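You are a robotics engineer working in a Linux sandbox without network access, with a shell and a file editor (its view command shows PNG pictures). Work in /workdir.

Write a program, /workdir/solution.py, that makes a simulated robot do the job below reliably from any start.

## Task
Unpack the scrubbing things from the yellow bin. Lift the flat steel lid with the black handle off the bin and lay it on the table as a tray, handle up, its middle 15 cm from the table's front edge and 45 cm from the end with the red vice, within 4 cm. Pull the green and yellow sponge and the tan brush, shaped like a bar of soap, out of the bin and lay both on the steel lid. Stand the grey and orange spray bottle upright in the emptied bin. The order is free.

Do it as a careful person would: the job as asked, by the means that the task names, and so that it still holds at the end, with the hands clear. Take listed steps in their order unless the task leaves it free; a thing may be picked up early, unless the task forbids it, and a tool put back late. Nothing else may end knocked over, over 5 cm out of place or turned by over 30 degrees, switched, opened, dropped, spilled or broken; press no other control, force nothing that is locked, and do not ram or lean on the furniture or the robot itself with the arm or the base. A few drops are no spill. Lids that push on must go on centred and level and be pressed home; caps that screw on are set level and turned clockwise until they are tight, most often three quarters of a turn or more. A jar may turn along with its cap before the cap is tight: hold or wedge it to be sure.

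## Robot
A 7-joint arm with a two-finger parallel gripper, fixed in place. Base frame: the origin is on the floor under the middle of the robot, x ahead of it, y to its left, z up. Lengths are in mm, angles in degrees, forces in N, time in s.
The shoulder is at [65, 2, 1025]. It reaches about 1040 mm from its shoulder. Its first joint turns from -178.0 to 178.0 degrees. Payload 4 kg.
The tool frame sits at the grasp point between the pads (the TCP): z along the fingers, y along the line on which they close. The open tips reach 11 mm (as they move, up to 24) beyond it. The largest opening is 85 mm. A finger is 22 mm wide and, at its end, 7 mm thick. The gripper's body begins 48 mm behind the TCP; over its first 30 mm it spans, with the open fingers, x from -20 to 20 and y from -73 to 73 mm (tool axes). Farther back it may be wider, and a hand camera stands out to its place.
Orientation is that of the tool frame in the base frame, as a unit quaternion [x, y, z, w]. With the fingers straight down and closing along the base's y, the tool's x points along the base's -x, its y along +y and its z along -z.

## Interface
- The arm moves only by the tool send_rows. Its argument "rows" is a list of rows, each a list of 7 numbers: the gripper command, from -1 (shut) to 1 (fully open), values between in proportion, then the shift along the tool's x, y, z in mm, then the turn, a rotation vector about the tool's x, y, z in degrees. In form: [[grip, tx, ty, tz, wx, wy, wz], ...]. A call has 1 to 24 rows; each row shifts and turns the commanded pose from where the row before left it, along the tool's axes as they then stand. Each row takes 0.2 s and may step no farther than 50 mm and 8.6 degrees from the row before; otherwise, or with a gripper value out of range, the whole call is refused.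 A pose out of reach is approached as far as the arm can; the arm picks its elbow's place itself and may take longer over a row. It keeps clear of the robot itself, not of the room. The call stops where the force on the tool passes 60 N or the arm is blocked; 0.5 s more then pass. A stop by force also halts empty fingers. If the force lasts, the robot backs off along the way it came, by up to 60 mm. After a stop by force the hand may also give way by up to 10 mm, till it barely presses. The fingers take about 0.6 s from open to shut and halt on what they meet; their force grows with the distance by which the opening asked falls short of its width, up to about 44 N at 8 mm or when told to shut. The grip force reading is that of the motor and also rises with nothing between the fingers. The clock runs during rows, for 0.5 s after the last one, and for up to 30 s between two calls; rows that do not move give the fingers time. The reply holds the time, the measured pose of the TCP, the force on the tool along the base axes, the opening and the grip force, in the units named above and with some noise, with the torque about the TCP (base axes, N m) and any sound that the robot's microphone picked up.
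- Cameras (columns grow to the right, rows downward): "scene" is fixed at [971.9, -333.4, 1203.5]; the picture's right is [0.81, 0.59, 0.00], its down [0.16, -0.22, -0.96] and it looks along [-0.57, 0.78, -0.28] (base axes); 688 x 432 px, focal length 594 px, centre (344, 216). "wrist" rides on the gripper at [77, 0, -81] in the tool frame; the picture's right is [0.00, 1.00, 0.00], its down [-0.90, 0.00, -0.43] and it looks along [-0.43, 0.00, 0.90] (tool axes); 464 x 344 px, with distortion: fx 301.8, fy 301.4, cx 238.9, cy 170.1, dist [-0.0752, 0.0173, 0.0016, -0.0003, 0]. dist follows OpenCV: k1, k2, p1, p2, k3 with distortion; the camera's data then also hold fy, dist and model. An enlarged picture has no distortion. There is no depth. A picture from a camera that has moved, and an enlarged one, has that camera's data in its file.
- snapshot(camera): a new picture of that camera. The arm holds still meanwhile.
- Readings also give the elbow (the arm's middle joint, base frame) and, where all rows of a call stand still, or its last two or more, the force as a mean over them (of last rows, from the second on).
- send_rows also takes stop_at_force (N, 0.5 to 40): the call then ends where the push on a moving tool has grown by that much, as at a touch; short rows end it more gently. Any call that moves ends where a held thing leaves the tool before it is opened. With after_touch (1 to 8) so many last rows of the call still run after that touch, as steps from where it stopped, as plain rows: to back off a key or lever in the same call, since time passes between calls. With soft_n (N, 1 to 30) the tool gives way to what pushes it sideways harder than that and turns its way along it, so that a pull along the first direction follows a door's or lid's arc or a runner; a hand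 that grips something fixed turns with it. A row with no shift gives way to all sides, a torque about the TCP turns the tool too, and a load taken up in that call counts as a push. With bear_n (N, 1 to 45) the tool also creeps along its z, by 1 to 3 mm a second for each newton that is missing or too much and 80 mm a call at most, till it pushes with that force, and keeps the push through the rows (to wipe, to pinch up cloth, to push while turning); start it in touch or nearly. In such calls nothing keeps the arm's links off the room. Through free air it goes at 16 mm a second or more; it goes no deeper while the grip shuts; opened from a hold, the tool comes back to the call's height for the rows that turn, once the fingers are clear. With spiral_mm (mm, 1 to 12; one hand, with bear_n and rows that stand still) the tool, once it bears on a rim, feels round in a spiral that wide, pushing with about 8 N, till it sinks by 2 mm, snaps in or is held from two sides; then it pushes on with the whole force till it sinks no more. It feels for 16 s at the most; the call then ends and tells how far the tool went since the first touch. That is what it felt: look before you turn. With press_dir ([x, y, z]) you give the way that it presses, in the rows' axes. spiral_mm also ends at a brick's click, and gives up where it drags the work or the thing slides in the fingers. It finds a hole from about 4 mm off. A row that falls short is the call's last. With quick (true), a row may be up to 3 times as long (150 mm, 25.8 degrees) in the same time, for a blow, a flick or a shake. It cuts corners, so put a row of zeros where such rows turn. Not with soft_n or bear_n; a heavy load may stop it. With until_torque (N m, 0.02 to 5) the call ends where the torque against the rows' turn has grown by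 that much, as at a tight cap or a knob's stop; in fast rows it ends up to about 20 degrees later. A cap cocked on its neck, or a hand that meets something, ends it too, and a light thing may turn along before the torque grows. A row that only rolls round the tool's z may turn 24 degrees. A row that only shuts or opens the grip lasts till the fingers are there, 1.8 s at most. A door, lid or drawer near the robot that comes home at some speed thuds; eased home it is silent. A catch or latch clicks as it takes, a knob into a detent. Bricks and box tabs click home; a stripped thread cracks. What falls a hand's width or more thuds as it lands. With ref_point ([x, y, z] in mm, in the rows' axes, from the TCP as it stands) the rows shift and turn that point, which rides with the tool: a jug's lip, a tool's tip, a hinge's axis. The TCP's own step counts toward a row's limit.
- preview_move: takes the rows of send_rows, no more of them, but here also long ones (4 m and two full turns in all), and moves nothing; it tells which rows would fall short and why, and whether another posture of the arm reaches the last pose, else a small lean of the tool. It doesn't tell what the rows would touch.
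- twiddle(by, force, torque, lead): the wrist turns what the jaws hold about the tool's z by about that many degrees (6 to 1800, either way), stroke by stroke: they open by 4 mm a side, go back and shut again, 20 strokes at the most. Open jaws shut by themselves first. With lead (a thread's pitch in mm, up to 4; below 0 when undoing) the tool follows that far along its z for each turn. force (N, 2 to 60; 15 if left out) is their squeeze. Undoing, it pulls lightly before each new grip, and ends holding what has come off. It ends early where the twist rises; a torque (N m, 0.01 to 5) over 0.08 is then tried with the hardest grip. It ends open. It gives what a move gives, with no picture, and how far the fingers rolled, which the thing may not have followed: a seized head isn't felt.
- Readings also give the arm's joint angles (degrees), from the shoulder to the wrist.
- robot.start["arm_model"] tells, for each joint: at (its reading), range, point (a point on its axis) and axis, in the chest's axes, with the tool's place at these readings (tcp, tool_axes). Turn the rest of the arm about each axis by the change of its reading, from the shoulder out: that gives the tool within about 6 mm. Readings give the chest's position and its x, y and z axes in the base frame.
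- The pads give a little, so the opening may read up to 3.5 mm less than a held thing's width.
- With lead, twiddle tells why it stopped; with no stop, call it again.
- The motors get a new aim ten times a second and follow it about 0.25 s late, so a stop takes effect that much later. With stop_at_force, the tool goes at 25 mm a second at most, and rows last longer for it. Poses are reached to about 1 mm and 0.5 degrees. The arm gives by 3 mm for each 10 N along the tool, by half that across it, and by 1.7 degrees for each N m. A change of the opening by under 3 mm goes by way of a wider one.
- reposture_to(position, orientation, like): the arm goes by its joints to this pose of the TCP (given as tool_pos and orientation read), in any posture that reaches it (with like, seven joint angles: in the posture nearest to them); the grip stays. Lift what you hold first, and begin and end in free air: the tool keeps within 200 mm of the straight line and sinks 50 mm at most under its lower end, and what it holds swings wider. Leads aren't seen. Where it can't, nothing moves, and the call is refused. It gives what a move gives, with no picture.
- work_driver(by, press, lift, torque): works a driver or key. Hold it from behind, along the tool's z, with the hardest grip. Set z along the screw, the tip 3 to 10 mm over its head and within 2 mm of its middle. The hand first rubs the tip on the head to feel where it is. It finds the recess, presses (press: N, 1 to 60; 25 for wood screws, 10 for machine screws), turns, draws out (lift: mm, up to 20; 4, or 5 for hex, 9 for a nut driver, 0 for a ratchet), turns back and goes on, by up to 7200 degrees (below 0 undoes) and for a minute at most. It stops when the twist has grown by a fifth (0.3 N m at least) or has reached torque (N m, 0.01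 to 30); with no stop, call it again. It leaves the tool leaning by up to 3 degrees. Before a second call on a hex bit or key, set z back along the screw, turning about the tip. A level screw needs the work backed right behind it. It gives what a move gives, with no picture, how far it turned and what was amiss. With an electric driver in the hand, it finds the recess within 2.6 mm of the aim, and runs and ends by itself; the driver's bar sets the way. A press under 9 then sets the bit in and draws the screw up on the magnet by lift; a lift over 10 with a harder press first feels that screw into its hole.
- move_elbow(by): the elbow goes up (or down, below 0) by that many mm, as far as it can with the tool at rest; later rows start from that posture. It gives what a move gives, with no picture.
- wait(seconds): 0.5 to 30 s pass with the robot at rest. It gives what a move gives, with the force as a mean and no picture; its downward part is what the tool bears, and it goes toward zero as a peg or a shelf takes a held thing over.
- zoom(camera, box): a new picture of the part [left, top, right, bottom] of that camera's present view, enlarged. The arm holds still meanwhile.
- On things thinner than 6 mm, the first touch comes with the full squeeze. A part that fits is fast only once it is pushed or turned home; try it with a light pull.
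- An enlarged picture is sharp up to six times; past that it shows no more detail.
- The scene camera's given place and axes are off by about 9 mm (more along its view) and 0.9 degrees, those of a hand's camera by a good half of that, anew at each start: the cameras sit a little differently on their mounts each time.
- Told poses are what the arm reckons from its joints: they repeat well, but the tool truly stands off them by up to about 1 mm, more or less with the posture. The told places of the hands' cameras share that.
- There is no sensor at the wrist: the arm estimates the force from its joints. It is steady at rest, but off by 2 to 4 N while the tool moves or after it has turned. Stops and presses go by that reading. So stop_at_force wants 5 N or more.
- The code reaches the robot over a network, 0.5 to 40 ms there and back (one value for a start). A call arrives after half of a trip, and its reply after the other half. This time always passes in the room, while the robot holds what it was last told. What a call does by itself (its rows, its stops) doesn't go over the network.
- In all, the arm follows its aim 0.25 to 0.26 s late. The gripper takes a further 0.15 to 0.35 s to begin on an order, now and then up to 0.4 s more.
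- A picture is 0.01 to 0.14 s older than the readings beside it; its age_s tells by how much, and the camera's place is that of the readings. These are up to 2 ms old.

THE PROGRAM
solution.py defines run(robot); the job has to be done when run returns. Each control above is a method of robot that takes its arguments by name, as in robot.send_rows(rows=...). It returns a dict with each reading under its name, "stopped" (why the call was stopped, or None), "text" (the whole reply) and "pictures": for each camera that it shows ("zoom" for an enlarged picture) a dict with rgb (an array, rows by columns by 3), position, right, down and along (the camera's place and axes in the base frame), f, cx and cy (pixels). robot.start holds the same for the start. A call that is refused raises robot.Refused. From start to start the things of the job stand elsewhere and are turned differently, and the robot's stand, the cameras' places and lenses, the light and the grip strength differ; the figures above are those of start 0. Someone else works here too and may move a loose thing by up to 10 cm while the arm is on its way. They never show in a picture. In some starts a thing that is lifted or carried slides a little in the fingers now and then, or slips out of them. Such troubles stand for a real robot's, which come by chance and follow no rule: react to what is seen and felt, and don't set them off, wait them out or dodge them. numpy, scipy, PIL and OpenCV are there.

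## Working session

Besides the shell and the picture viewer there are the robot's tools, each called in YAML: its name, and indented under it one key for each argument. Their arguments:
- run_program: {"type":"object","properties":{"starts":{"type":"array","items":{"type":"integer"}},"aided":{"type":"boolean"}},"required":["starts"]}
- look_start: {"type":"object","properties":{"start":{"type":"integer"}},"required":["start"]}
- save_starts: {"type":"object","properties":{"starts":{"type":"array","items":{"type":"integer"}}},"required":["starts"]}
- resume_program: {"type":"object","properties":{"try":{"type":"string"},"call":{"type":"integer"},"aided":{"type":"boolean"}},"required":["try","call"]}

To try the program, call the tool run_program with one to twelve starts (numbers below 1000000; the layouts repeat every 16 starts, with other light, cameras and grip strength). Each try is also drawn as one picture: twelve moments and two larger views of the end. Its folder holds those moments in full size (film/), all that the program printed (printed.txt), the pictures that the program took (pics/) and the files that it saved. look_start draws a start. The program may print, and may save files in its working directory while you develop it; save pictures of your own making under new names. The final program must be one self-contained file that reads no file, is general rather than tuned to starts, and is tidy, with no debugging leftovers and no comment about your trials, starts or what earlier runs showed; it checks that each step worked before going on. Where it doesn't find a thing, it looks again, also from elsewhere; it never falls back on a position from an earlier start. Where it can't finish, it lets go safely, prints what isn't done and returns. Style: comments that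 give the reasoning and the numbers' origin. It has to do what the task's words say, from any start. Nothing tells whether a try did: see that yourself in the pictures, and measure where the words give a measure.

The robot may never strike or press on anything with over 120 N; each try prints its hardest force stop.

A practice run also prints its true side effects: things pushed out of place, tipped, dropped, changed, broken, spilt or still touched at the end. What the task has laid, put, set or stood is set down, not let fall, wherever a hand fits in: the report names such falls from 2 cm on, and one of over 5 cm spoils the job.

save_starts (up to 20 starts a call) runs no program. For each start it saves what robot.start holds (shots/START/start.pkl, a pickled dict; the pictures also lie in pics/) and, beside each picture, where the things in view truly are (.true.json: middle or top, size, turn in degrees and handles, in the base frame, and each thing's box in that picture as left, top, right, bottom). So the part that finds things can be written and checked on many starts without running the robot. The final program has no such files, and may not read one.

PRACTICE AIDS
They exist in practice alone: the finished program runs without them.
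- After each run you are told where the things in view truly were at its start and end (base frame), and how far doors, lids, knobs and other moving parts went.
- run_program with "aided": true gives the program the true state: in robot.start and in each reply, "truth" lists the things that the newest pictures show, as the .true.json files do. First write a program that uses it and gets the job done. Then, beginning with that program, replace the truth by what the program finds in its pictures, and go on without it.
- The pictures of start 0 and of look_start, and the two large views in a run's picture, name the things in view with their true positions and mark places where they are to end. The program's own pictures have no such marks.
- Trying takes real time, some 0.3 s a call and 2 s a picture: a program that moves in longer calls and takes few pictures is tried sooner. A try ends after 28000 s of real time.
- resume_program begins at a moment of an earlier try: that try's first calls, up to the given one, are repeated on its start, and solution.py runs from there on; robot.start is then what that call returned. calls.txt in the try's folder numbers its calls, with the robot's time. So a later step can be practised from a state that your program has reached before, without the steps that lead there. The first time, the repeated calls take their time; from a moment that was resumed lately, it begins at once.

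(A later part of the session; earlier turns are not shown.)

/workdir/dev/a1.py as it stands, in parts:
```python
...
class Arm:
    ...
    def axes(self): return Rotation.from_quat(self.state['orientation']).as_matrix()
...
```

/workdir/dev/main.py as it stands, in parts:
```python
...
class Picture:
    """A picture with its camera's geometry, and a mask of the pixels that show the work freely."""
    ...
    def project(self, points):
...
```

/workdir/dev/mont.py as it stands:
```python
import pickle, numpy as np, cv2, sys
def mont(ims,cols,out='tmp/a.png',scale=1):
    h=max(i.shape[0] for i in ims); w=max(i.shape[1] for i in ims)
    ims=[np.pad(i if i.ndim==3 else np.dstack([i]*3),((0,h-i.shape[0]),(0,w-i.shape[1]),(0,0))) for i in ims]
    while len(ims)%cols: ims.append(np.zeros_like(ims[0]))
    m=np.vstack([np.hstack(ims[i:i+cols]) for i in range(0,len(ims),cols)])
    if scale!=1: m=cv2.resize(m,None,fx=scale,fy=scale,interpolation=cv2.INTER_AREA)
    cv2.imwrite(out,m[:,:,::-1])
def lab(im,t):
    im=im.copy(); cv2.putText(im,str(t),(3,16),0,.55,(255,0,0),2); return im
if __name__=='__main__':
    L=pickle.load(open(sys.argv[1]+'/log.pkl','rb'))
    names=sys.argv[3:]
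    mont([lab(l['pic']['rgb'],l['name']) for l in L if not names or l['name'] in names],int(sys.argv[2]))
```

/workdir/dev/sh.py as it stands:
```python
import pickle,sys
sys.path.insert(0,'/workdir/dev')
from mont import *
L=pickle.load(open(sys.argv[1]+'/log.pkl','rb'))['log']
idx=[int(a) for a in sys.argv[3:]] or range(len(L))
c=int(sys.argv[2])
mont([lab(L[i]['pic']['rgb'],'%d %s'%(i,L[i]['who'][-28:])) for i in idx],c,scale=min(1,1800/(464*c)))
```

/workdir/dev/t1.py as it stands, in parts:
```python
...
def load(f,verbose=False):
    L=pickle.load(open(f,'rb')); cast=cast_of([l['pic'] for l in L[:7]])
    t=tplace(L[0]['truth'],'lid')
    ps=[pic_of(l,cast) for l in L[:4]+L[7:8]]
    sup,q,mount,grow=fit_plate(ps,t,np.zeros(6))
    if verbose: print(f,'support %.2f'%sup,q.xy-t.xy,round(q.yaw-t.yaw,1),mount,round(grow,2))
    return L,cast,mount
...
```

```bash
cd /workdir && sed -n 105,135p runs/014_start2/out.txt | cut -c1-330; echo; grep -n -E 'left the|truth (parts brush|degreaser)' runs/014_start11/out.txt runs/014_start12/out.txt runs/013_start10/out.txt | cut -c1-200 | head -70; python3 dev/sh.py runs/014_start2 4 20 21 22 23 24 25 26 27
```

```text
  #72 t=141.9 carry [476.3, 376.3, 944.1] F [0.1, 0.0, -2.4] w 36.1 37.8 [ 69  33  43  90 -31  52  25]  
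      truth parts brush [482.0, 382.0, 822.0] -> [482.0, 382.0, 931.0] -139.0 0 rel [  6.   6. -13.]
  #73 t=143.8 carry/deliver/travel/<genexpr> [475.9, 376.1, 974.0] F [-1.1, -0.9, -1.6] w 36.1 38.0 [ 70  31  44  88 -29  56  22]  
      truth parts brush [482.0, 382.0, 931.0] -> [482.0, 382.0, 961.0] -139.0 0 rel [  6.   6. -13.]
  #74 t=147.3 carry/deliver/travel/<genexpr> [294.0, 606.3, 976.0] F [-0.9, -0.3, -0.4] w 0.0 29.8 [ 73  43  21  60 -27  71  57] stopped in row 15: the held thing left the tool; the commanded pose is now the measured one 
      truth bath lid [188.0, 660.0, 776.0] -> [187.0, 662.0, 776.0] -45.0 0 rel [-107.   56. -200.]
      truth parts brush [482.0, 382.0, 961.0] -> [438.0, 559.0, 778.0] -65.0 90 rel [ 144.  -47. -198.]
  #75 t=149.4 open_to [296.4, 605.1, 975.8] F [0.6, -1.3, -0.3] w 51.7 0.2 [ 73  43  21  60 -27  71  57]  
  #76 t=150.2  [296.3, 605.1, 975.8] F [0.5, -1.3, -0.3] w 51.7 0.1 [ 73  43  21  60 -27  71  57]  
Looking again: the brush left the fingers.
  #77 t=152.5 find/look/travel/<genexpr> [178.7, 611.9, 1129.7] F [0.0, -0.1, -0.6] w 51.7 0.0 [ 94  32  32  53 -20  81  11]  
  #78 t=154.2 find/look/open_to [178.7, 611.7, 1128.9] F [-0.2, -0.4, -1.0] w 85.1 0.1 [ 94  32  32  53 -20  81  11]  
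  #79 pic 23 find/look
    locate lid 885 0.27 (array([183.6, 663.4]), 135.1) true ([187.0, 662.0, 776.0], -45.0)
    locate lid 760 1.00 (array([186.4, 661.7]), 135.5) true ([187.0, 662.0, 776.0], -45.0)
  #80 pic 24 find/look
    locate brush 762 0.51 (array([420.1, 556.9]), 115.6) true ([438.0, 559.0, 778.0], -65.0)
  #81 t=159.6 find/look/travel/<genexpr> [393.9, 516.1, 1130.0] F [0.1, 0.6, -0.8] w 85.1 0.1 [ 75  31  37  56 -22  81  12]  
  #82 pic 25 find/look
    locate brush 762 0.46 (array([423.6, 553. ]), 115.6) true ([438.0, 559.0, 778.0], -65.0)
  #83 t=162.1 find/look/travel/<genexpr> [376.7, 490.7, 1248.8] F [-0.3, -0.7, -1.9] w 85.1 0.1 [ 69  32  37  31 -25 103   8]  
  #84 pic 26 find/look
    locate brush 762 0.48 (array([423.7, 552.9]), 115.7) true ([438.0, 559.0, 778.0], -65.0)
  #85 t=165.2 find/look/travel/<genexpr> [476.9, 374.7, 1127.4] F [-0.3, 1.2, -0.9] w 85.1 0.1 [ 29  28  16  70 -51  87  98]  
  #86 pic 27 find/look
    locate brush 762 0.48 (array([425.5, 549.5]), 115.6) true ([438.0, 559.0, 778.0], -65.0)
  #87 t=174.2 find/look/travel/<genexpr> [229.6, 532.8, 1124.8] F [-2.1, 3.0, -0.7] w 85.1 0.0 [  76   32  -34   69   60   93 -102]  
  #88 pic 28 find/look
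    locate brush 762 0.53 (array([432.2, 556.8]), 115.6) true ([438.0, 559.0, 778.0], -65.0)
  #89 t=177.3 find/look/travel/<genexpr> [405.5, 517.0, 1128.7] F [-0.4, -0.4, -0.8] w 85.1 0.0 [ 34  40 -57  51  38  85 -18]  
  #90 pic 29 find/look

runs/014_start11/out.txt:103:      truth parts brush [466.0, 256.0, 781.0] -> [457.0, 263.0, 822.0] 142.0 0 rel [  4.  -4. -13.]
runs/014_start11/out.txt:105:      truth parts brush [457.0, 263.0, 822.0] -> [457.0, 262.0, 928.0] 143.0 3 rel [  6.  -4. -16.]
runs/014_start11/out.txt:107:      truth parts brush [457.0, 262.0, 928.0] -> [457.0, 262.0, 958.0] 143.0 3 rel [  5.  -4. -16.]
runs/014_start11/out.txt:108:  #75 t=155.0 carry/deliver/travel/<genexpr> [231.0, 580.6, 974.1] F [2.5, 0.1, -1.4] w 0.0 16.5 [108  61  95  77 -76  93  61] stopped in row 24: the held thing left the t
runs/014_start11/out.txt:109:      truth parts brush [457.0, 262.0, 958.0] -> [184.0, 538.0, 784.0] -86.0 97 rel [ -47.  -43. -190.]
runs/014_start11/out.txt:112:Looking again: the brush left the fingers.
runs/014_start12/out.txt:97:      truth parts brush [419.0, 309.0, 781.0] -> [420.0, 311.0, 781.0] 142.0 0 rel [  4.  -4. -14.]
runs/014_start12/out.txt:99:  #69 t=139.8 carry [409.5, 320.4, 834.2] F [-0.1, -0.6, 0.2] w 0.0 22.4 [ 66  38  26 100  -8  44 104] stopped in row 6: the held thing left the tool; the commanded pose is
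runs/014_start12/out.txt:100:      truth parts brush [420.0, 311.0, 781.0] -> [417.0, 313.0, 781.0] 141.0 0 rel [  8.  -7. -53.]
runs/014_start12/out.txt:103:Looking again: the brush left the fingers.
runs/014_start12/out.txt:133:      truth parts brush [418.0, 315.0, 781.0] -> [412.0, 320.0, 821.0] 141.0 0 rel [  2.  -2. -13.]
runs/014_start12/out.txt:135:      truth parts brush [412.0, 320.0, 821.0] -> [413.0, 318.0, 931.0] 142.0 0 rel [  3.  -3. -13.]
runs/014_start12/out.txt:137:      truth parts brush [413.0, 318.0, 931.0] -> [413.0, 319.0, 961.0] 142.0 0 rel [  3.  -2. -13.]
runs/014_start12/out.txt:139:      truth parts brush [413.0, 319.0, 961.0] -> [217.0, 620.0, 961.0] 136.0 0 rel [  3.  -3. -13.]
runs/014_start12/out.txt:141:      truth parts brush [217.0, 620.0, 961.0] -> [219.0, 630.0, 879.0] 136.0 0 rel [  2.  -3. -13.]
runs/014_start12/out.txt:146:      truth parts brush [219.0, 630.0, 880.0] -> [220.0, 630.0, 783.0] 136.0 0 rel [  2.  -3. -13.]
runs/014_start12/out.txt:240:      truth degreaser spray [580.0, 64.0, 872.0] -> [581.0, 63.0, 912.0] 148.0 0 rel [  8.  -5. -97.]
runs/014_start12/out.txt:242:      truth degreaser spray [581.0, 63.0, 912.0] -> [580.0, 65.0, 932.0] 147.0 0 rel [  8.  -4. -97.]
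runs/014_start12/out.txt:244:      truth degreaser spray [580.0, 65.0, 932.0] -> [580.0, 65.0, 1051.0] 147.0 0 rel [  7.  -4. -97.]
runs/014_start12/out.txt:246:      truth degreaser spray [580.0, 65.0, 1051.0] -> [383.0, 340.0, 1050.0] 142.0 0 rel [  7.  -6. -98.]
runs/014_start12/out.txt:250:      truth degreaser spray [383.0, 340.0, 1050.0] -> [384.0, 340.0, 947.0] 142.0 0 rel [  7.  -6. -97.]
runs/014_start12/out.txt:252:      truth degreaser spray [384.0, 340.0, 947.0] -> [385.0, 340.0, 877.0] 142.0 0 rel [  8.  -6. -96.]
runs/013_start10/out.txt:93:      truth parts brush [331.0, 416.0, 781.0] -> [341.0, 413.0, 821.0] -19.0 0 rel [ -1.   0. -19.]
runs/013_start10/out.txt:95:      truth parts brush [341.0, 413.0, 821.0] -> [340.0, 412.0, 931.0] -19.0 1 rel [ -1.   0. -20.]
runs/013_start10/out.txt:97:      truth parts brush [340.0, 412.0, 931.0] -> [340.0, 413.0, 961.0] -19.0 1 rel [ -1.   0. -19.]
runs/013_start10/out.txt:98:  #68 t=147.1 carry/travel [174.1, 584.7, 981.1] F [-3.1, -0.1, 0.8] w 0.0 22.5 [ 59  62 -80  50  65 105  34] stopped in row 13: the held thing left the tool; the commanded
runs/013_start10/out.txt:99:      truth parts brush [340.0, 413.0, 961.0] -> [200.0, 550.0, 783.0] -32.0 0 rel [  26.  -35. -198.]
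runs/013_start10/out.txt:102:Looking again: stopped in row 13: the held thing left the tool; the commanded pose is now the measured one.
runs/013_start10/out.txt:124:      truth parts brush [200.0, 549.0, 783.0] -> [199.0, 549.0, 824.0] -31.0 0 rel [ -2.   1. -16.]
runs/013_start10/out.txt:126:      truth parts brush [199.0, 549.0, 824.0] -> [199.0, 550.0, 883.0] -31.0 0 rel [ -2.   2. -16.]
runs/013_start10/out.txt:128:      truth parts brush [199.0, 550.0, 883.0] -> [117.0, 648.0, 882.0] -44.0 1 rel [ -2.   1. -17.]
runs/013_start10/out.txt:133:      truth parts brush [118.0, 648.0, 882.0] -> [118.0, 648.0, 783.0] -44.0 0 rel [ -1.   1. -20.]
runs/013_start10/out.txt:208:      truth degreaser spray [627.0, 231.0, 872.0] -> [627.0, 230.0, 913.0] -140.0 0 rel [  7.   6. -97.]
runs/013_start10/out.txt:210:      truth degreaser spray [627.0, 230.0, 913.0] -> [628.0, 230.0, 932.0] -140.0 0 rel [  8.   6. -96.]
runs/013_start10/out.txt:212:      truth degreaser spray [628.0, 230.0, 932.0] -> [590.0, 215.0, 1052.0] -140.0 0 rel [  8.   6. -96.]
runs/013_start10/out.txt:213:  #144 t=295.8 carry/travel [443.2, 342.4, 1149.3] F [-0.4, 1.0, -1.2] w 0.0 21.9 [ 18  42 -72  47  43 111  -4] stopped in row 11: the held thing left the tool; the comman
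runs/013_start10/out.txt:214:      truth degreaser spray [590.0, 215.0, 1052.0] -> [526.0, 276.0, 874.0] -128.0 8 rel [  83.  -66. -275.]
runs/013_start10/out.txt:216:      truth degreaser spray [526.0, 276.0, 874.0] -> [517.0, 284.0, 873.0] -128.0 2 rel [  72.  -56. -276.]
runs/013_start10/out.txt:218:      truth degreaser spray [517.0, 284.0, 873.0] -> [516.0, 285.0, 873.0] -128.0 1 rel [  71.  -55. -276.]
runs/013_start10/out.txt:219:Looking again: stopped in row 11: the held thing left the tool; the commanded pose is now the measured one.
runs/013_start10/out.txt:221:      truth degreaser spray [516.0, 285.0, 873.0] -> [514.0, 286.0, 872.0] -128.0 0 rel [ 366. -349. -257.]
runs/013_start10/out.txt:257:      truth degreaser spray [513.0, 287.0, 872.0] -> [513.0, 286.0, 912.0] -125.0 1 rel [  4.   5. -96.]
runs/013_start10/out.txt:259:      truth degreaser spray [513.0, 286.0, 912.0] -> [513.0, 287.0, 934.0] -125.0 0 rel [  4.   6. -96.]
runs/013_start10/out.txt:261:      truth degreaser spray [513.0, 287.0, 934.0] -> [513.0, 287.0, 1051.0] -125.0 0 rel [  4.   6. -96.]
runs/013_start10/out.txt:263:      truth degreaser spray [513.0, 287.0, 1051.0] -> [387.0, 405.0, 1052.0] -109.0 0 rel [  3.   7. -96.]
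runs/013_start10/out.txt:267:      truth degreaser spray [387.0, 405.0, 1052.0] -> [386.0, 404.0, 940.0] -109.0 1 rel [   2.    6. -102.]
runs/013_start10/out.txt:269:      truth degreaser spray [386.0, 404.0, 940.0] -> [387.0, 403.0, 877.0] -109.0 1 rel [   2.    5. -102.]
runs/013_start10/out.txt:272:      truth degreaser spray [387.0, 403.0, 877.0] -> [386.0, 401.0, 876.0] -109.0 0 rel [   2.    3. -102.]
```

View /workdir/tmp/a.png

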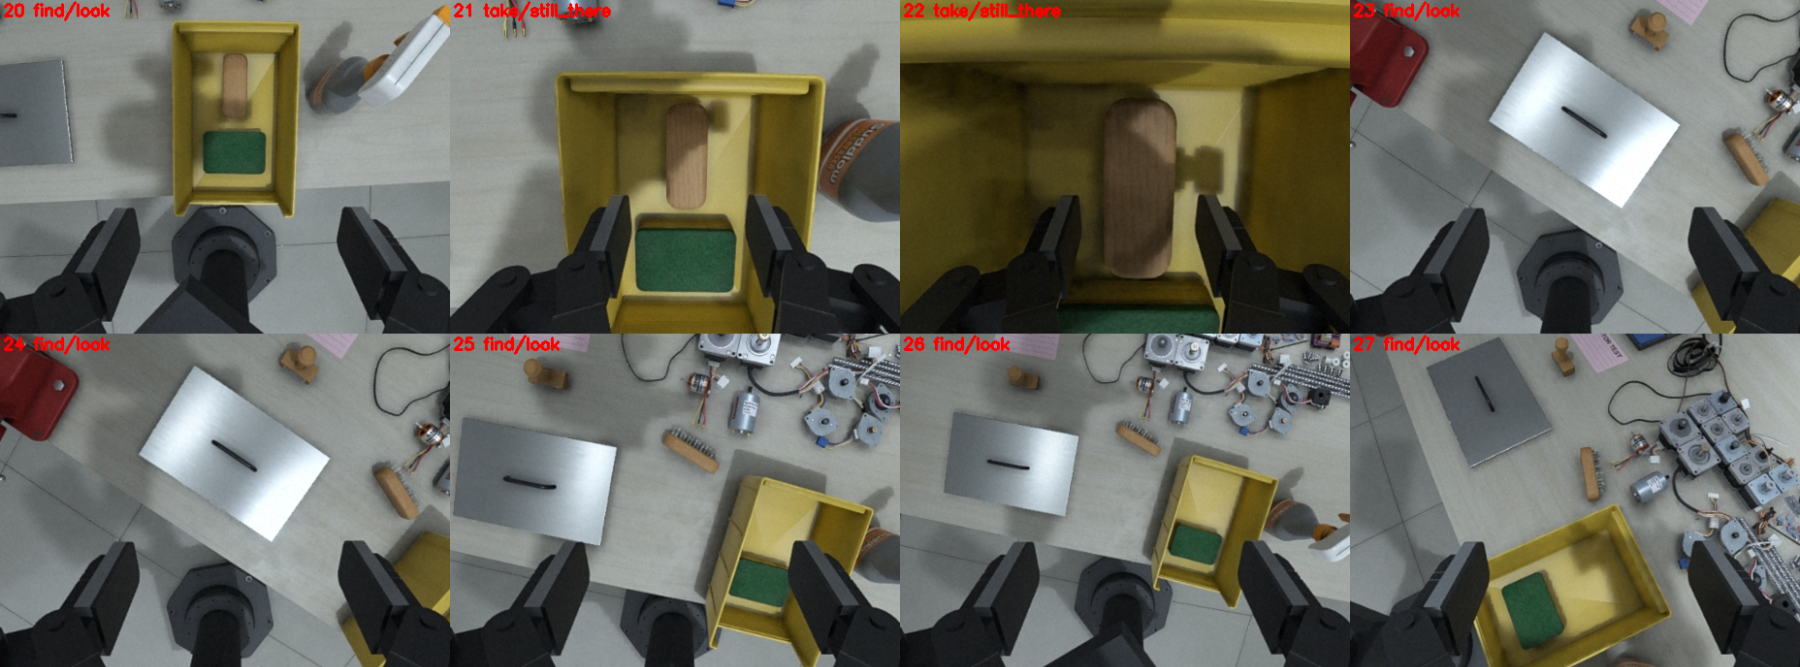

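```bash
cd /workdir && cat > tmp/crop.py <<'E'
import pickle,sys,numpy as np,cv2
sys.path.insert(0,'/workdir/dev')
from mont import *
import main as M
def crops(run,idx,name,R=60,S=300):
    D=pickle.load(open(run+'/log.pkl','rb')); out=[]
    for i in idx:
        e=D['log'][i]; P=M.Picture(e['pic'],D['cast'],D['mount'])
        t=e['truth'].get(name)
        if not t: continue
        c=np.array(t['centre'],float); uv=P.project(c); d=(c-P.p)@P.axes[:,2]; r=R*300/d
        A=np.array([[S/2/r,0,S/2-uv[0]*S/2/r],[0,S/2/r,S/2-uv[1]*S/2/r]])
        im=cv2.warpAffine(e['pic']['rgb'],A,(S,S),flags=cv2.INTER_CUBIC)
        out.append(lab(im,'%d t%s'%(i,t.get('tilt'))))
    return out
if __name__=='__main__':
    o=crops('runs/014_start2',[24,25,28,29,30,31],'parts brush')+crops('runs/014_start11',range(23,29),'parts brush')+crops('runs/014_start2',[11,12,13],'degreaser spray',130)+crops('runs/014_start12',[11,12,13],'degreaser spray',130)
    mont(o,6,scale=1)
E
python3 tmp/crop.py; python3 - <<'E'
import pickle
D=pickle.load(open('/workdir/runs/014_start2/log.pkl','rb'))
T=D['log'][25]['truth']
for k in ('parts brush','degreaser spray','sponge','bath lid','parts bin'): print(T[k])
print(list(T))
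E
```

```text
{'name': 'parts brush', 'centre': [438.0, 559.0, 778.0], 'size': [95.0, 36.0, 34.0], 'yaw': -65.0, 'tilt': 90, 'foot_top_z': [760.0, 796.0]}
{'name': 'degreaser spray', 'centre': [596.0, 273.0, 872.0], 'size': [99.0, 52.0, 225.0], 'yaw': -175.0, 'tilt': 0, 'foot_top_z': [760.0, 985.0]}
{'name': 'sponge', 'centre': [414.0, 322.0, 780.0], 'corners': [[407.0, 375.0, 767.0], [362.0, 336.0, 781.0], [421.0, 268.0, 793.0], [466.0, 308.0, 767.0]], 'top_z': 796.0}
{'name': 'bath lid', 'centre': [187.0, 662.0, 776.0], 'size': [262.0, 168.0, 31.0], 'yaw': -45.0, 'tilt': 0, 'foot_top_z': [760.0, 791.0], 'handles': [[187.0, 662.0, 786.0]]}
{'name': 'parts bin', 'centre': [447.0, 352.0, 822.0], 'size': [150.0, 235.0, 125.0], 'yaw': -49.0, 'tilt': 0, 'foot_top_z': [760.0, 885.0], 'handles': [[361.0, 276.0, 825.0]]}
['bath lid', 'sponge', 'degreaser spray', 'degreaser spray trigger', 'parts bin', 'hollow-ended pulley', 'pinion', 'five-way motor plug', 'motor lead', 'ferrite-lead round stepper motor', 'brass-pinion round stepper motor', 'brushed motor', 'end-stop lead', 'phase wire', 'brass gear', 'brushless motor', 'motor bell', 'rubber stamp', 'large flanged pulley', 'six-pin plug', 'index card', 'vice jaw', 'parts brush', 'table front strip', 'motor bin', 'black-pulley large stepper motor', 'brass-gear large stepper motor']
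```

View /workdir/tmp/a.png

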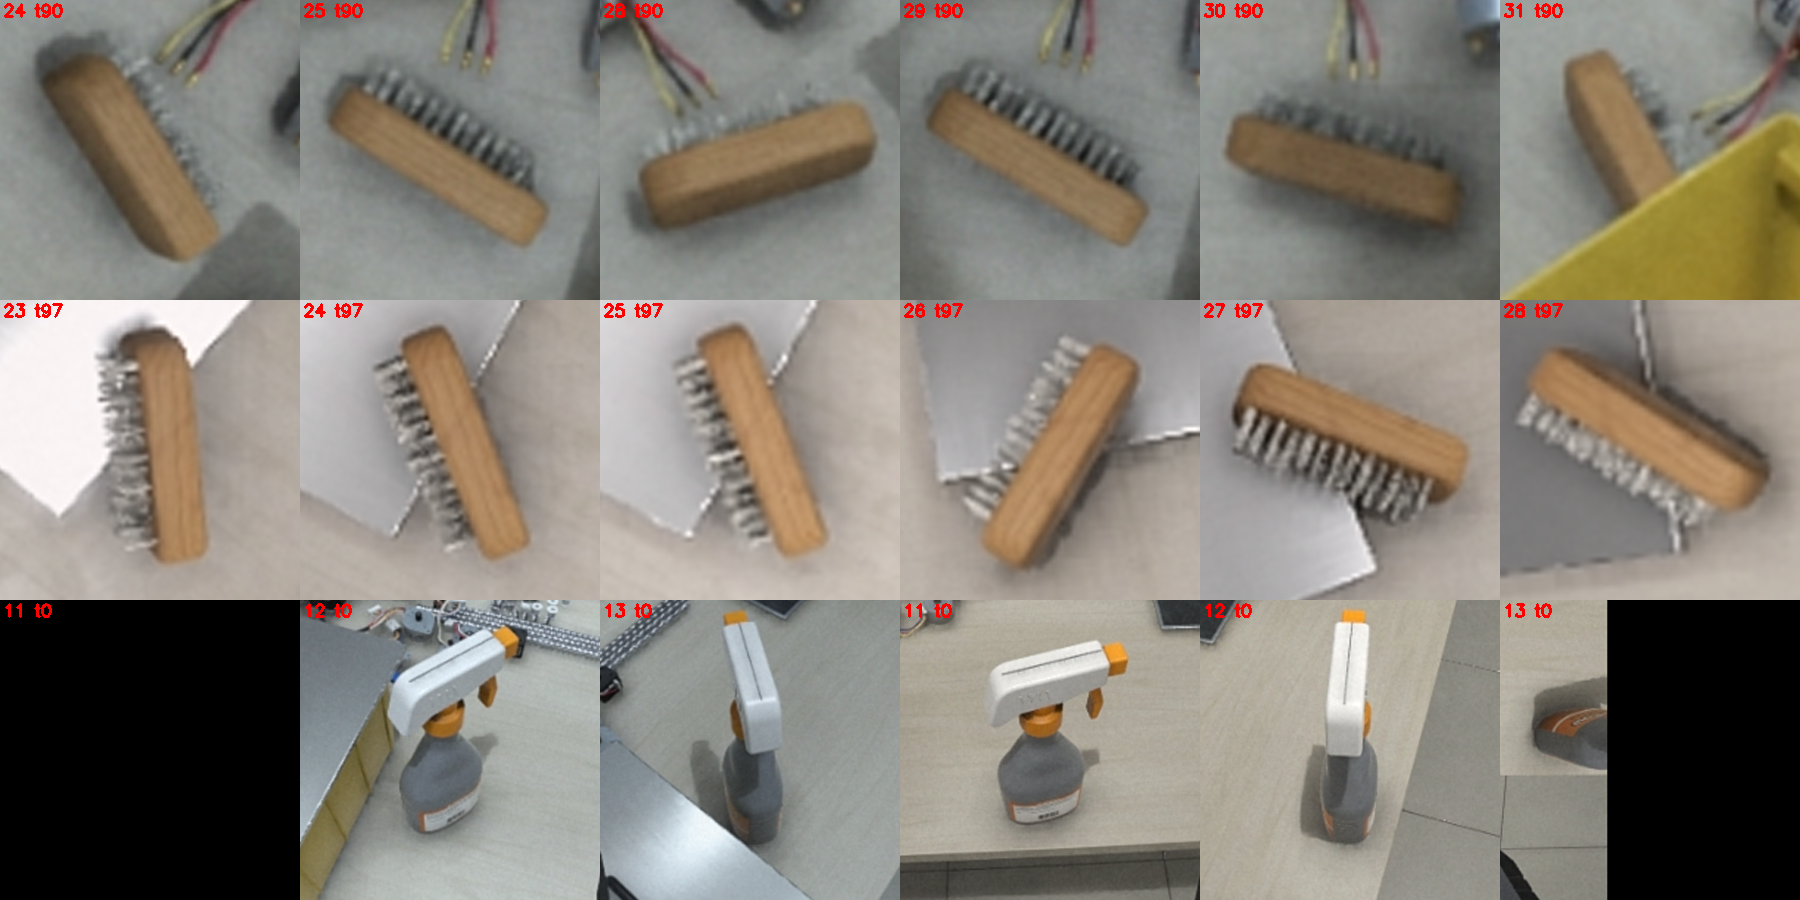

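```bash
cd /workdir && grep -H -E 'SHORT' runs/01[34]*/out.txt | sed 's/runs\///; s/\/out.txt//' | cut -c1-250 | awk 'NR%2==1' | head -40; head -12 runs/014_start11/out.txt | cut -c1-170; python3 - <<'E'
import pickle
s=pickle.load(open('/workdir/shots/0/start.pkl','rb'))
print(s['arm_model'])
E
```

```text
013_start1:SHORT [ 154.4  378.8 1090.1] [26.5 53.   0. ] [ 196.6  356.4 1088.9] [43.5 52.8 -0.4] time_s: 292.4 tool_pos: [196.6, 356.4, 1088.9] orientation: [0.831, 0.333, 0.414, -0.162] contact_force: [-1.1, -1.9, -0.6] wrist_torque: [0.35, -0.27, -
013_start2:SHORT [ 153.7  368.3 1250. ] [75.7 48.   0. ] [ 188.3  346.7 1250. ] [69.5 48.2 -0.1] time_s: 16.1 tool_pos: [188.3, 346.7, 1250.0] orientation: [0.75, 0.521, 0.336, -0.232] contact_force: [-1.1, 2.1, -2.9] wrist_torque: [0.13, 0.07, -0.34
013_start5:SHORT [  73.3  379.8 1250. ] [88. 48.  0.] [ 188.   347.7 1250.8] [69.7 47.8 -0.1] time_s: 18.7 tool_pos: [188.0, 347.7, 1250.8] orientation: [0.75, 0.523, 0.333, -0.231] contact_force: [-0.6, 0.2, 3.5] wrist_torque: [-0.55, -0.39, -0.29] 
013_start6:SHORT [ 184.   668.6 1248.5] [134.5   0.    0. ] [ 216.6  424.1 1246.5] [81.   0.4 -0.5] time_s: 89.8 tool_pos: [216.6, 424.1, 1246.5] orientation: [0.76, 0.649, 0.005, 0.001] contact_force: [0.1, -1.0, -3.2] wrist_torque: [0.26, -0.04, -0
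013_start7:SHORT [ 209.2  291.3 1090.1] [10.4 53.   0. ] [ 246.5  253.7 1090.3] [29.3 52.9 -0.4] time_s: 309.1 tool_pos: [246.5, 253.7, 1090.3] orientation: [0.866, 0.228, 0.432, -0.11] contact_force: [3.6, 0.5, 1.6] wrist_torque: [0.02, 0.5, 0.31] g
013_start9:SHORT [ 209.   316.2 1090.1] [13.5 53.   0. ] [ 243.6  285.7 1088.9] [29.6 53.2 -0.2] time_s: 302.3 tool_pos: [243.6, 285.7, 1088.9] orientation: [0.864, 0.229, 0.433, -0.113] contact_force: [2.5, -2.8, 0.8] wrist_torque: [0.39, 0.27, 0.11
014_start11:  SHORT [104.3  33.3 854.8] [36.9 95.   0. ] [ 108.8  415.2 1035.8] [68.9 44.1  0.1] [138.  78. 150. 132. -81. 108.  66.] .0] out of reach, approached as far as the arm can: row 1 (row 1: the arm would meet the robot's body; short by 11.0
014_start11:  SHORT [ 233.3  327.6 1126.1] [-11.2  43.    0. ] [ 249.6  309.  1126.5] [-2.7 43.2 -0.3] [ -64.   -4. -151.  104.   43.   78. -102.]  out of reach, approached as far as the arm can: row 2 (row 2: the arm would meet the robot's body; sho
014_start11:  SHORT [ 107.5  580.1 1249.2] [85.3 18.   0. ] [ 203.6  398.2 1166.7] [26.  34.7 -0. ] [ -62.   -2. -149.   93.   31.   70.  -68.] out of reach, approached as far as the arm can: row 1 (row 1: the arm would meet the robot's body; short b
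014_start11:  SHORT [ 167.4  364.5 1250. ] [73.6 48.   0. ] [ 168.   385.1 1230.4] [73.8 43.4 -0. ] [-50. -50. -30. 101. -74. 111.  66.] .0] out of reach, approached as far as the arm can: row 7 (row 7: the arm would meet the robot's body; short by 1
014_start11:  SHORT [  73.3  379.8 1250. ] [88. 48.  0.] [ 229.8  253.4 1250. ] [55.3 48.2  0.1] [-61. -47. -12. 108. -65. 117.  76.] 2] out of reach, approached as far as the arm can: row 9 (row 9: the arm would meet the robot's body; short by 25.0 
014_start11:  SHORT [  73.3  379.8 1250. ] [88. 48.  0.] [ 230.2  253.2 1249.9] [55.3 48.2  0.2] [-61. -47. -12. 108. -65. 117.  76.] 1] out of reach, approached as far as the arm can: row 1 (row 1: the arm would meet the robot's body; short by 9.0 m
014_start12:  SHORT [ 99.4  40.3 854.8] [45.6 95.   0. ] [ 143.   340.7 1020.1] [64.7 48.9  0.1] [ 40. -20. -38. 145.  17.   3. -34.] 8] out of reach, approached as far as the arm can: row 8 (row 8: joint 4 at its end (1 is at the shoulder); short by
014_start12:  SHORT [ 98.8  42.4 854.8] [47.6 95.   0. ] [ 143.4  343.3 1019.6] [66.  48.9  0.2] [ 43. -18. -36. 145.  24.   3. -39.] 8] out of reach, approached as far as the arm can: row 8 (row 8: joint 4 at its end (1 is at the shoulder); short by
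014_start12:  SHORT [ 99.1  42.8 854.8] [47.6 95.   0. ] [ 143.3  342.3 1020.2] [65.8 48.8 -0.2] [ 44. -18. -35. 145.  33.   4. -48.] 0] out of reach, approached as far as the arm can: row 8 (row 8: joint 4 at its end (1 is at the shoulder); short by
014_start12:  SHORT [ 99.8  43.5 854.8] [47.6 95.   0. ] [ 103.3  367.  1013.9] [69.6 49.8  0.2] [  83.   -9.  -18.  145.   92.   21. -115.] ] out of reach, approached as far as the arm can: row 9 (row 9: joint 4 at its end (1 is at the shoulder); sh
014_start12:  SHORT [ 98.8  42.4 854.8] [47.5 95.   0. ] [ 143.3  343.4 1018.4] [65.8 48.8  0.1] [ -31.   18. -135.  145.   88.   38. -106.] 0] out of reach, approached as far as the arm can: row 8 (row 8: joint 4 at its end (1 is at the shoulder); s
014_start12:  SHORT [ 210.   309.1 1090.1] [12.5 53.   0. ] [ 237.3  283.9 1089.8] [26.1 52.9 -0.2] [ -64.   12. -164.  132.   65.   63. -109.] ] out of reach, approached as far as the arm can: row 10 (row 10: the arm would meet the robot's body; sho
014_start14:  SHORT [ 407.9  387.8 1124.2] [153.3  18.    0. ] [ 230.9  393.8 1234.1] [66.8 18.8  0.6] [175.  -9.  99.  73.  11.  87.  -7.]  out of reach, approached as far as the arm can: row 1 (row 1: joint 1 at its end (1 is at the shoulder); shor
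014_start14:  SHORT [ 474.5  -10.4 1090.1] [47.2 53.   0. ] [ 476.4   -8.6 1085.5] [47.3 52.9  0.4] [ 79. -43.  78. 118.   0.  38.  57.] 2] joints allow a turn about the tool's z of: [280.0, -190.0] chest position: [0.1, -0.0, 1024.6] chest axes: [[1
014_start14:  SHORT [ 188.4  354.8 1090.1] [20.1 53.   0. ] [ 222.2  330.7 1090.5] [35.  52.9  0. ] [ 51. -13. -39. 130.  56.  42. -95.]  out of reach, approached as far as the arm can: row 3 (row 3: the arm would meet the robot's body; short by 12.0
014_start2:  SHORT [ 153.7  368.3 1250. ] [75.7 48.   0. ] [ 187.7  348.2 1250.2] [69.3 48.5  0.1] [128.  50. 162. 106. -72. 117.  71.] .9] out of reach, approached as far as the arm can: row 7 (row 7: the arm would meet the robot's body; short by 9.
014_start2:  SHORT [  73.3  379.8 1250. ] [88. 48.  0.] [ 188.4  347.7 1250.3] [69.4 48.4  0.3] [128.  50. 162. 106. -72. 117.  71.] .1] out of reach, approached as far as the arm can: row 1 (row 1: the arm would meet the robot's body; short by 9.0 m
014_start26:  SHORT [151.8 694.8 965. ] [135.3  -0.3   0.1] [151.8 692.6 947.1] [135.7  -0.1  -0.3] [ 84.  70.  63.   2. -62. 109.  54.] 9] out of reach, approached as far as the arm can: row 11 (row 11: joint 4 at its end (1 is at the shoulder); sho
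  #1 t=1.9 travel/<genexpr> [337.8, 303.8, 1180.0] F [0.5, -1.7, -0.1] w 85.1 0.1 [ 46  14  -1  66   0 100 132]  
  #2 t=3.0 open_to [337.8, 303.8, 1179.6] F [0.7, -1.6, -0.6] w 85.1 0.1 [ 46  14  -1  66   0 100 132]  
  #3 t=8.4 sweep/travel/<genexpr> [414.2, -38.0, 1240.1] F [0.0, -2.5, 1.1] w 85.1 0.0 [  1 -20  18  99 -16  65  33]  
  #4 t=9.9 sweep/travel/<genexpr> [427.5, -96.4, 1250.0] F [1.0, -3.6, 0.1] w 85.1 0.2 [-18 -23  -1 105  -2  50   2]  
  #5 pic 0 sweep
  #6 t=12.3 sweep/travel/<genexpr> [420.6, 119.0, 1250.1] F [0.3, -4.5, 2.5] w 85.1 0.0 [  1 -23  -8 104 -12  51  12]  
  #7 pic 1 sweep
  #8 t=14.7 sweep/travel/<genexpr> [297.4, 295.5, 1250.5] F [0.3, -4.0, 0.0] w 85.1 0.0 [ 19 -24 -15 104 -22  54  22]  
  #9 pic 2 sweep
  #10 t=17.1 sweep/travel/<genexpr> [97.6, 378.2, 1249.7] F [2.6, -3.1, 1.2] w 85.1 0.0 [ 36 -26 -22 104 -33  58  32]  
  #11 pic 3 sweep
  #12 t=18.1 sweep/travel/<genexpr> [73.7, 379.3, 1250.4] F [3.0, -2.3, -0.1] w 85.1 0.2 [ 38 -26 -22 104 -35  58  34]  
{'at': [113.34, -24.98, 71.65, 87.5, 24.05, 100.04, 141.04], 'range': [[-175.0, 175.0], [-126.0, 126.0], [-175.0, 175.0], [2.0, 145.0], [-175.0, 175.0], [-117.0, 117.0], [-175.0, 175.0]], 'point': [[60.0, 0.0, -128.4], [64.9, 2.1, 0.0], [106.0, -76.9, 190.7], [137.2, -154.3, 384.0], [292.6, -20.7, 422.4], [373.5, 45.2, 440.7], [373.2, 45.0, 273.2]], 'axis': [[0.0, 0.0, 1.0], [-0.9182, -0.3962, 0.0], [-0.1673, 0.3877, -0.9065], [-0.6299, 0.6653, 0.4008], [-0.765, -0.6205, -0.1723], [-0.6299, 0.7767, -0.0006], [0.0012, 0.0017, 1.0]], 'slides': [False, False, False, False, False, False, False], 'tcp': [373.1, 44.8, 131.2], 'tool_axes': [[-1.0, -0.0014, 0.0012], [-0.0014, 1.0, -0.0017], [-0.0012, -0.0017, -1.0]]}
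```

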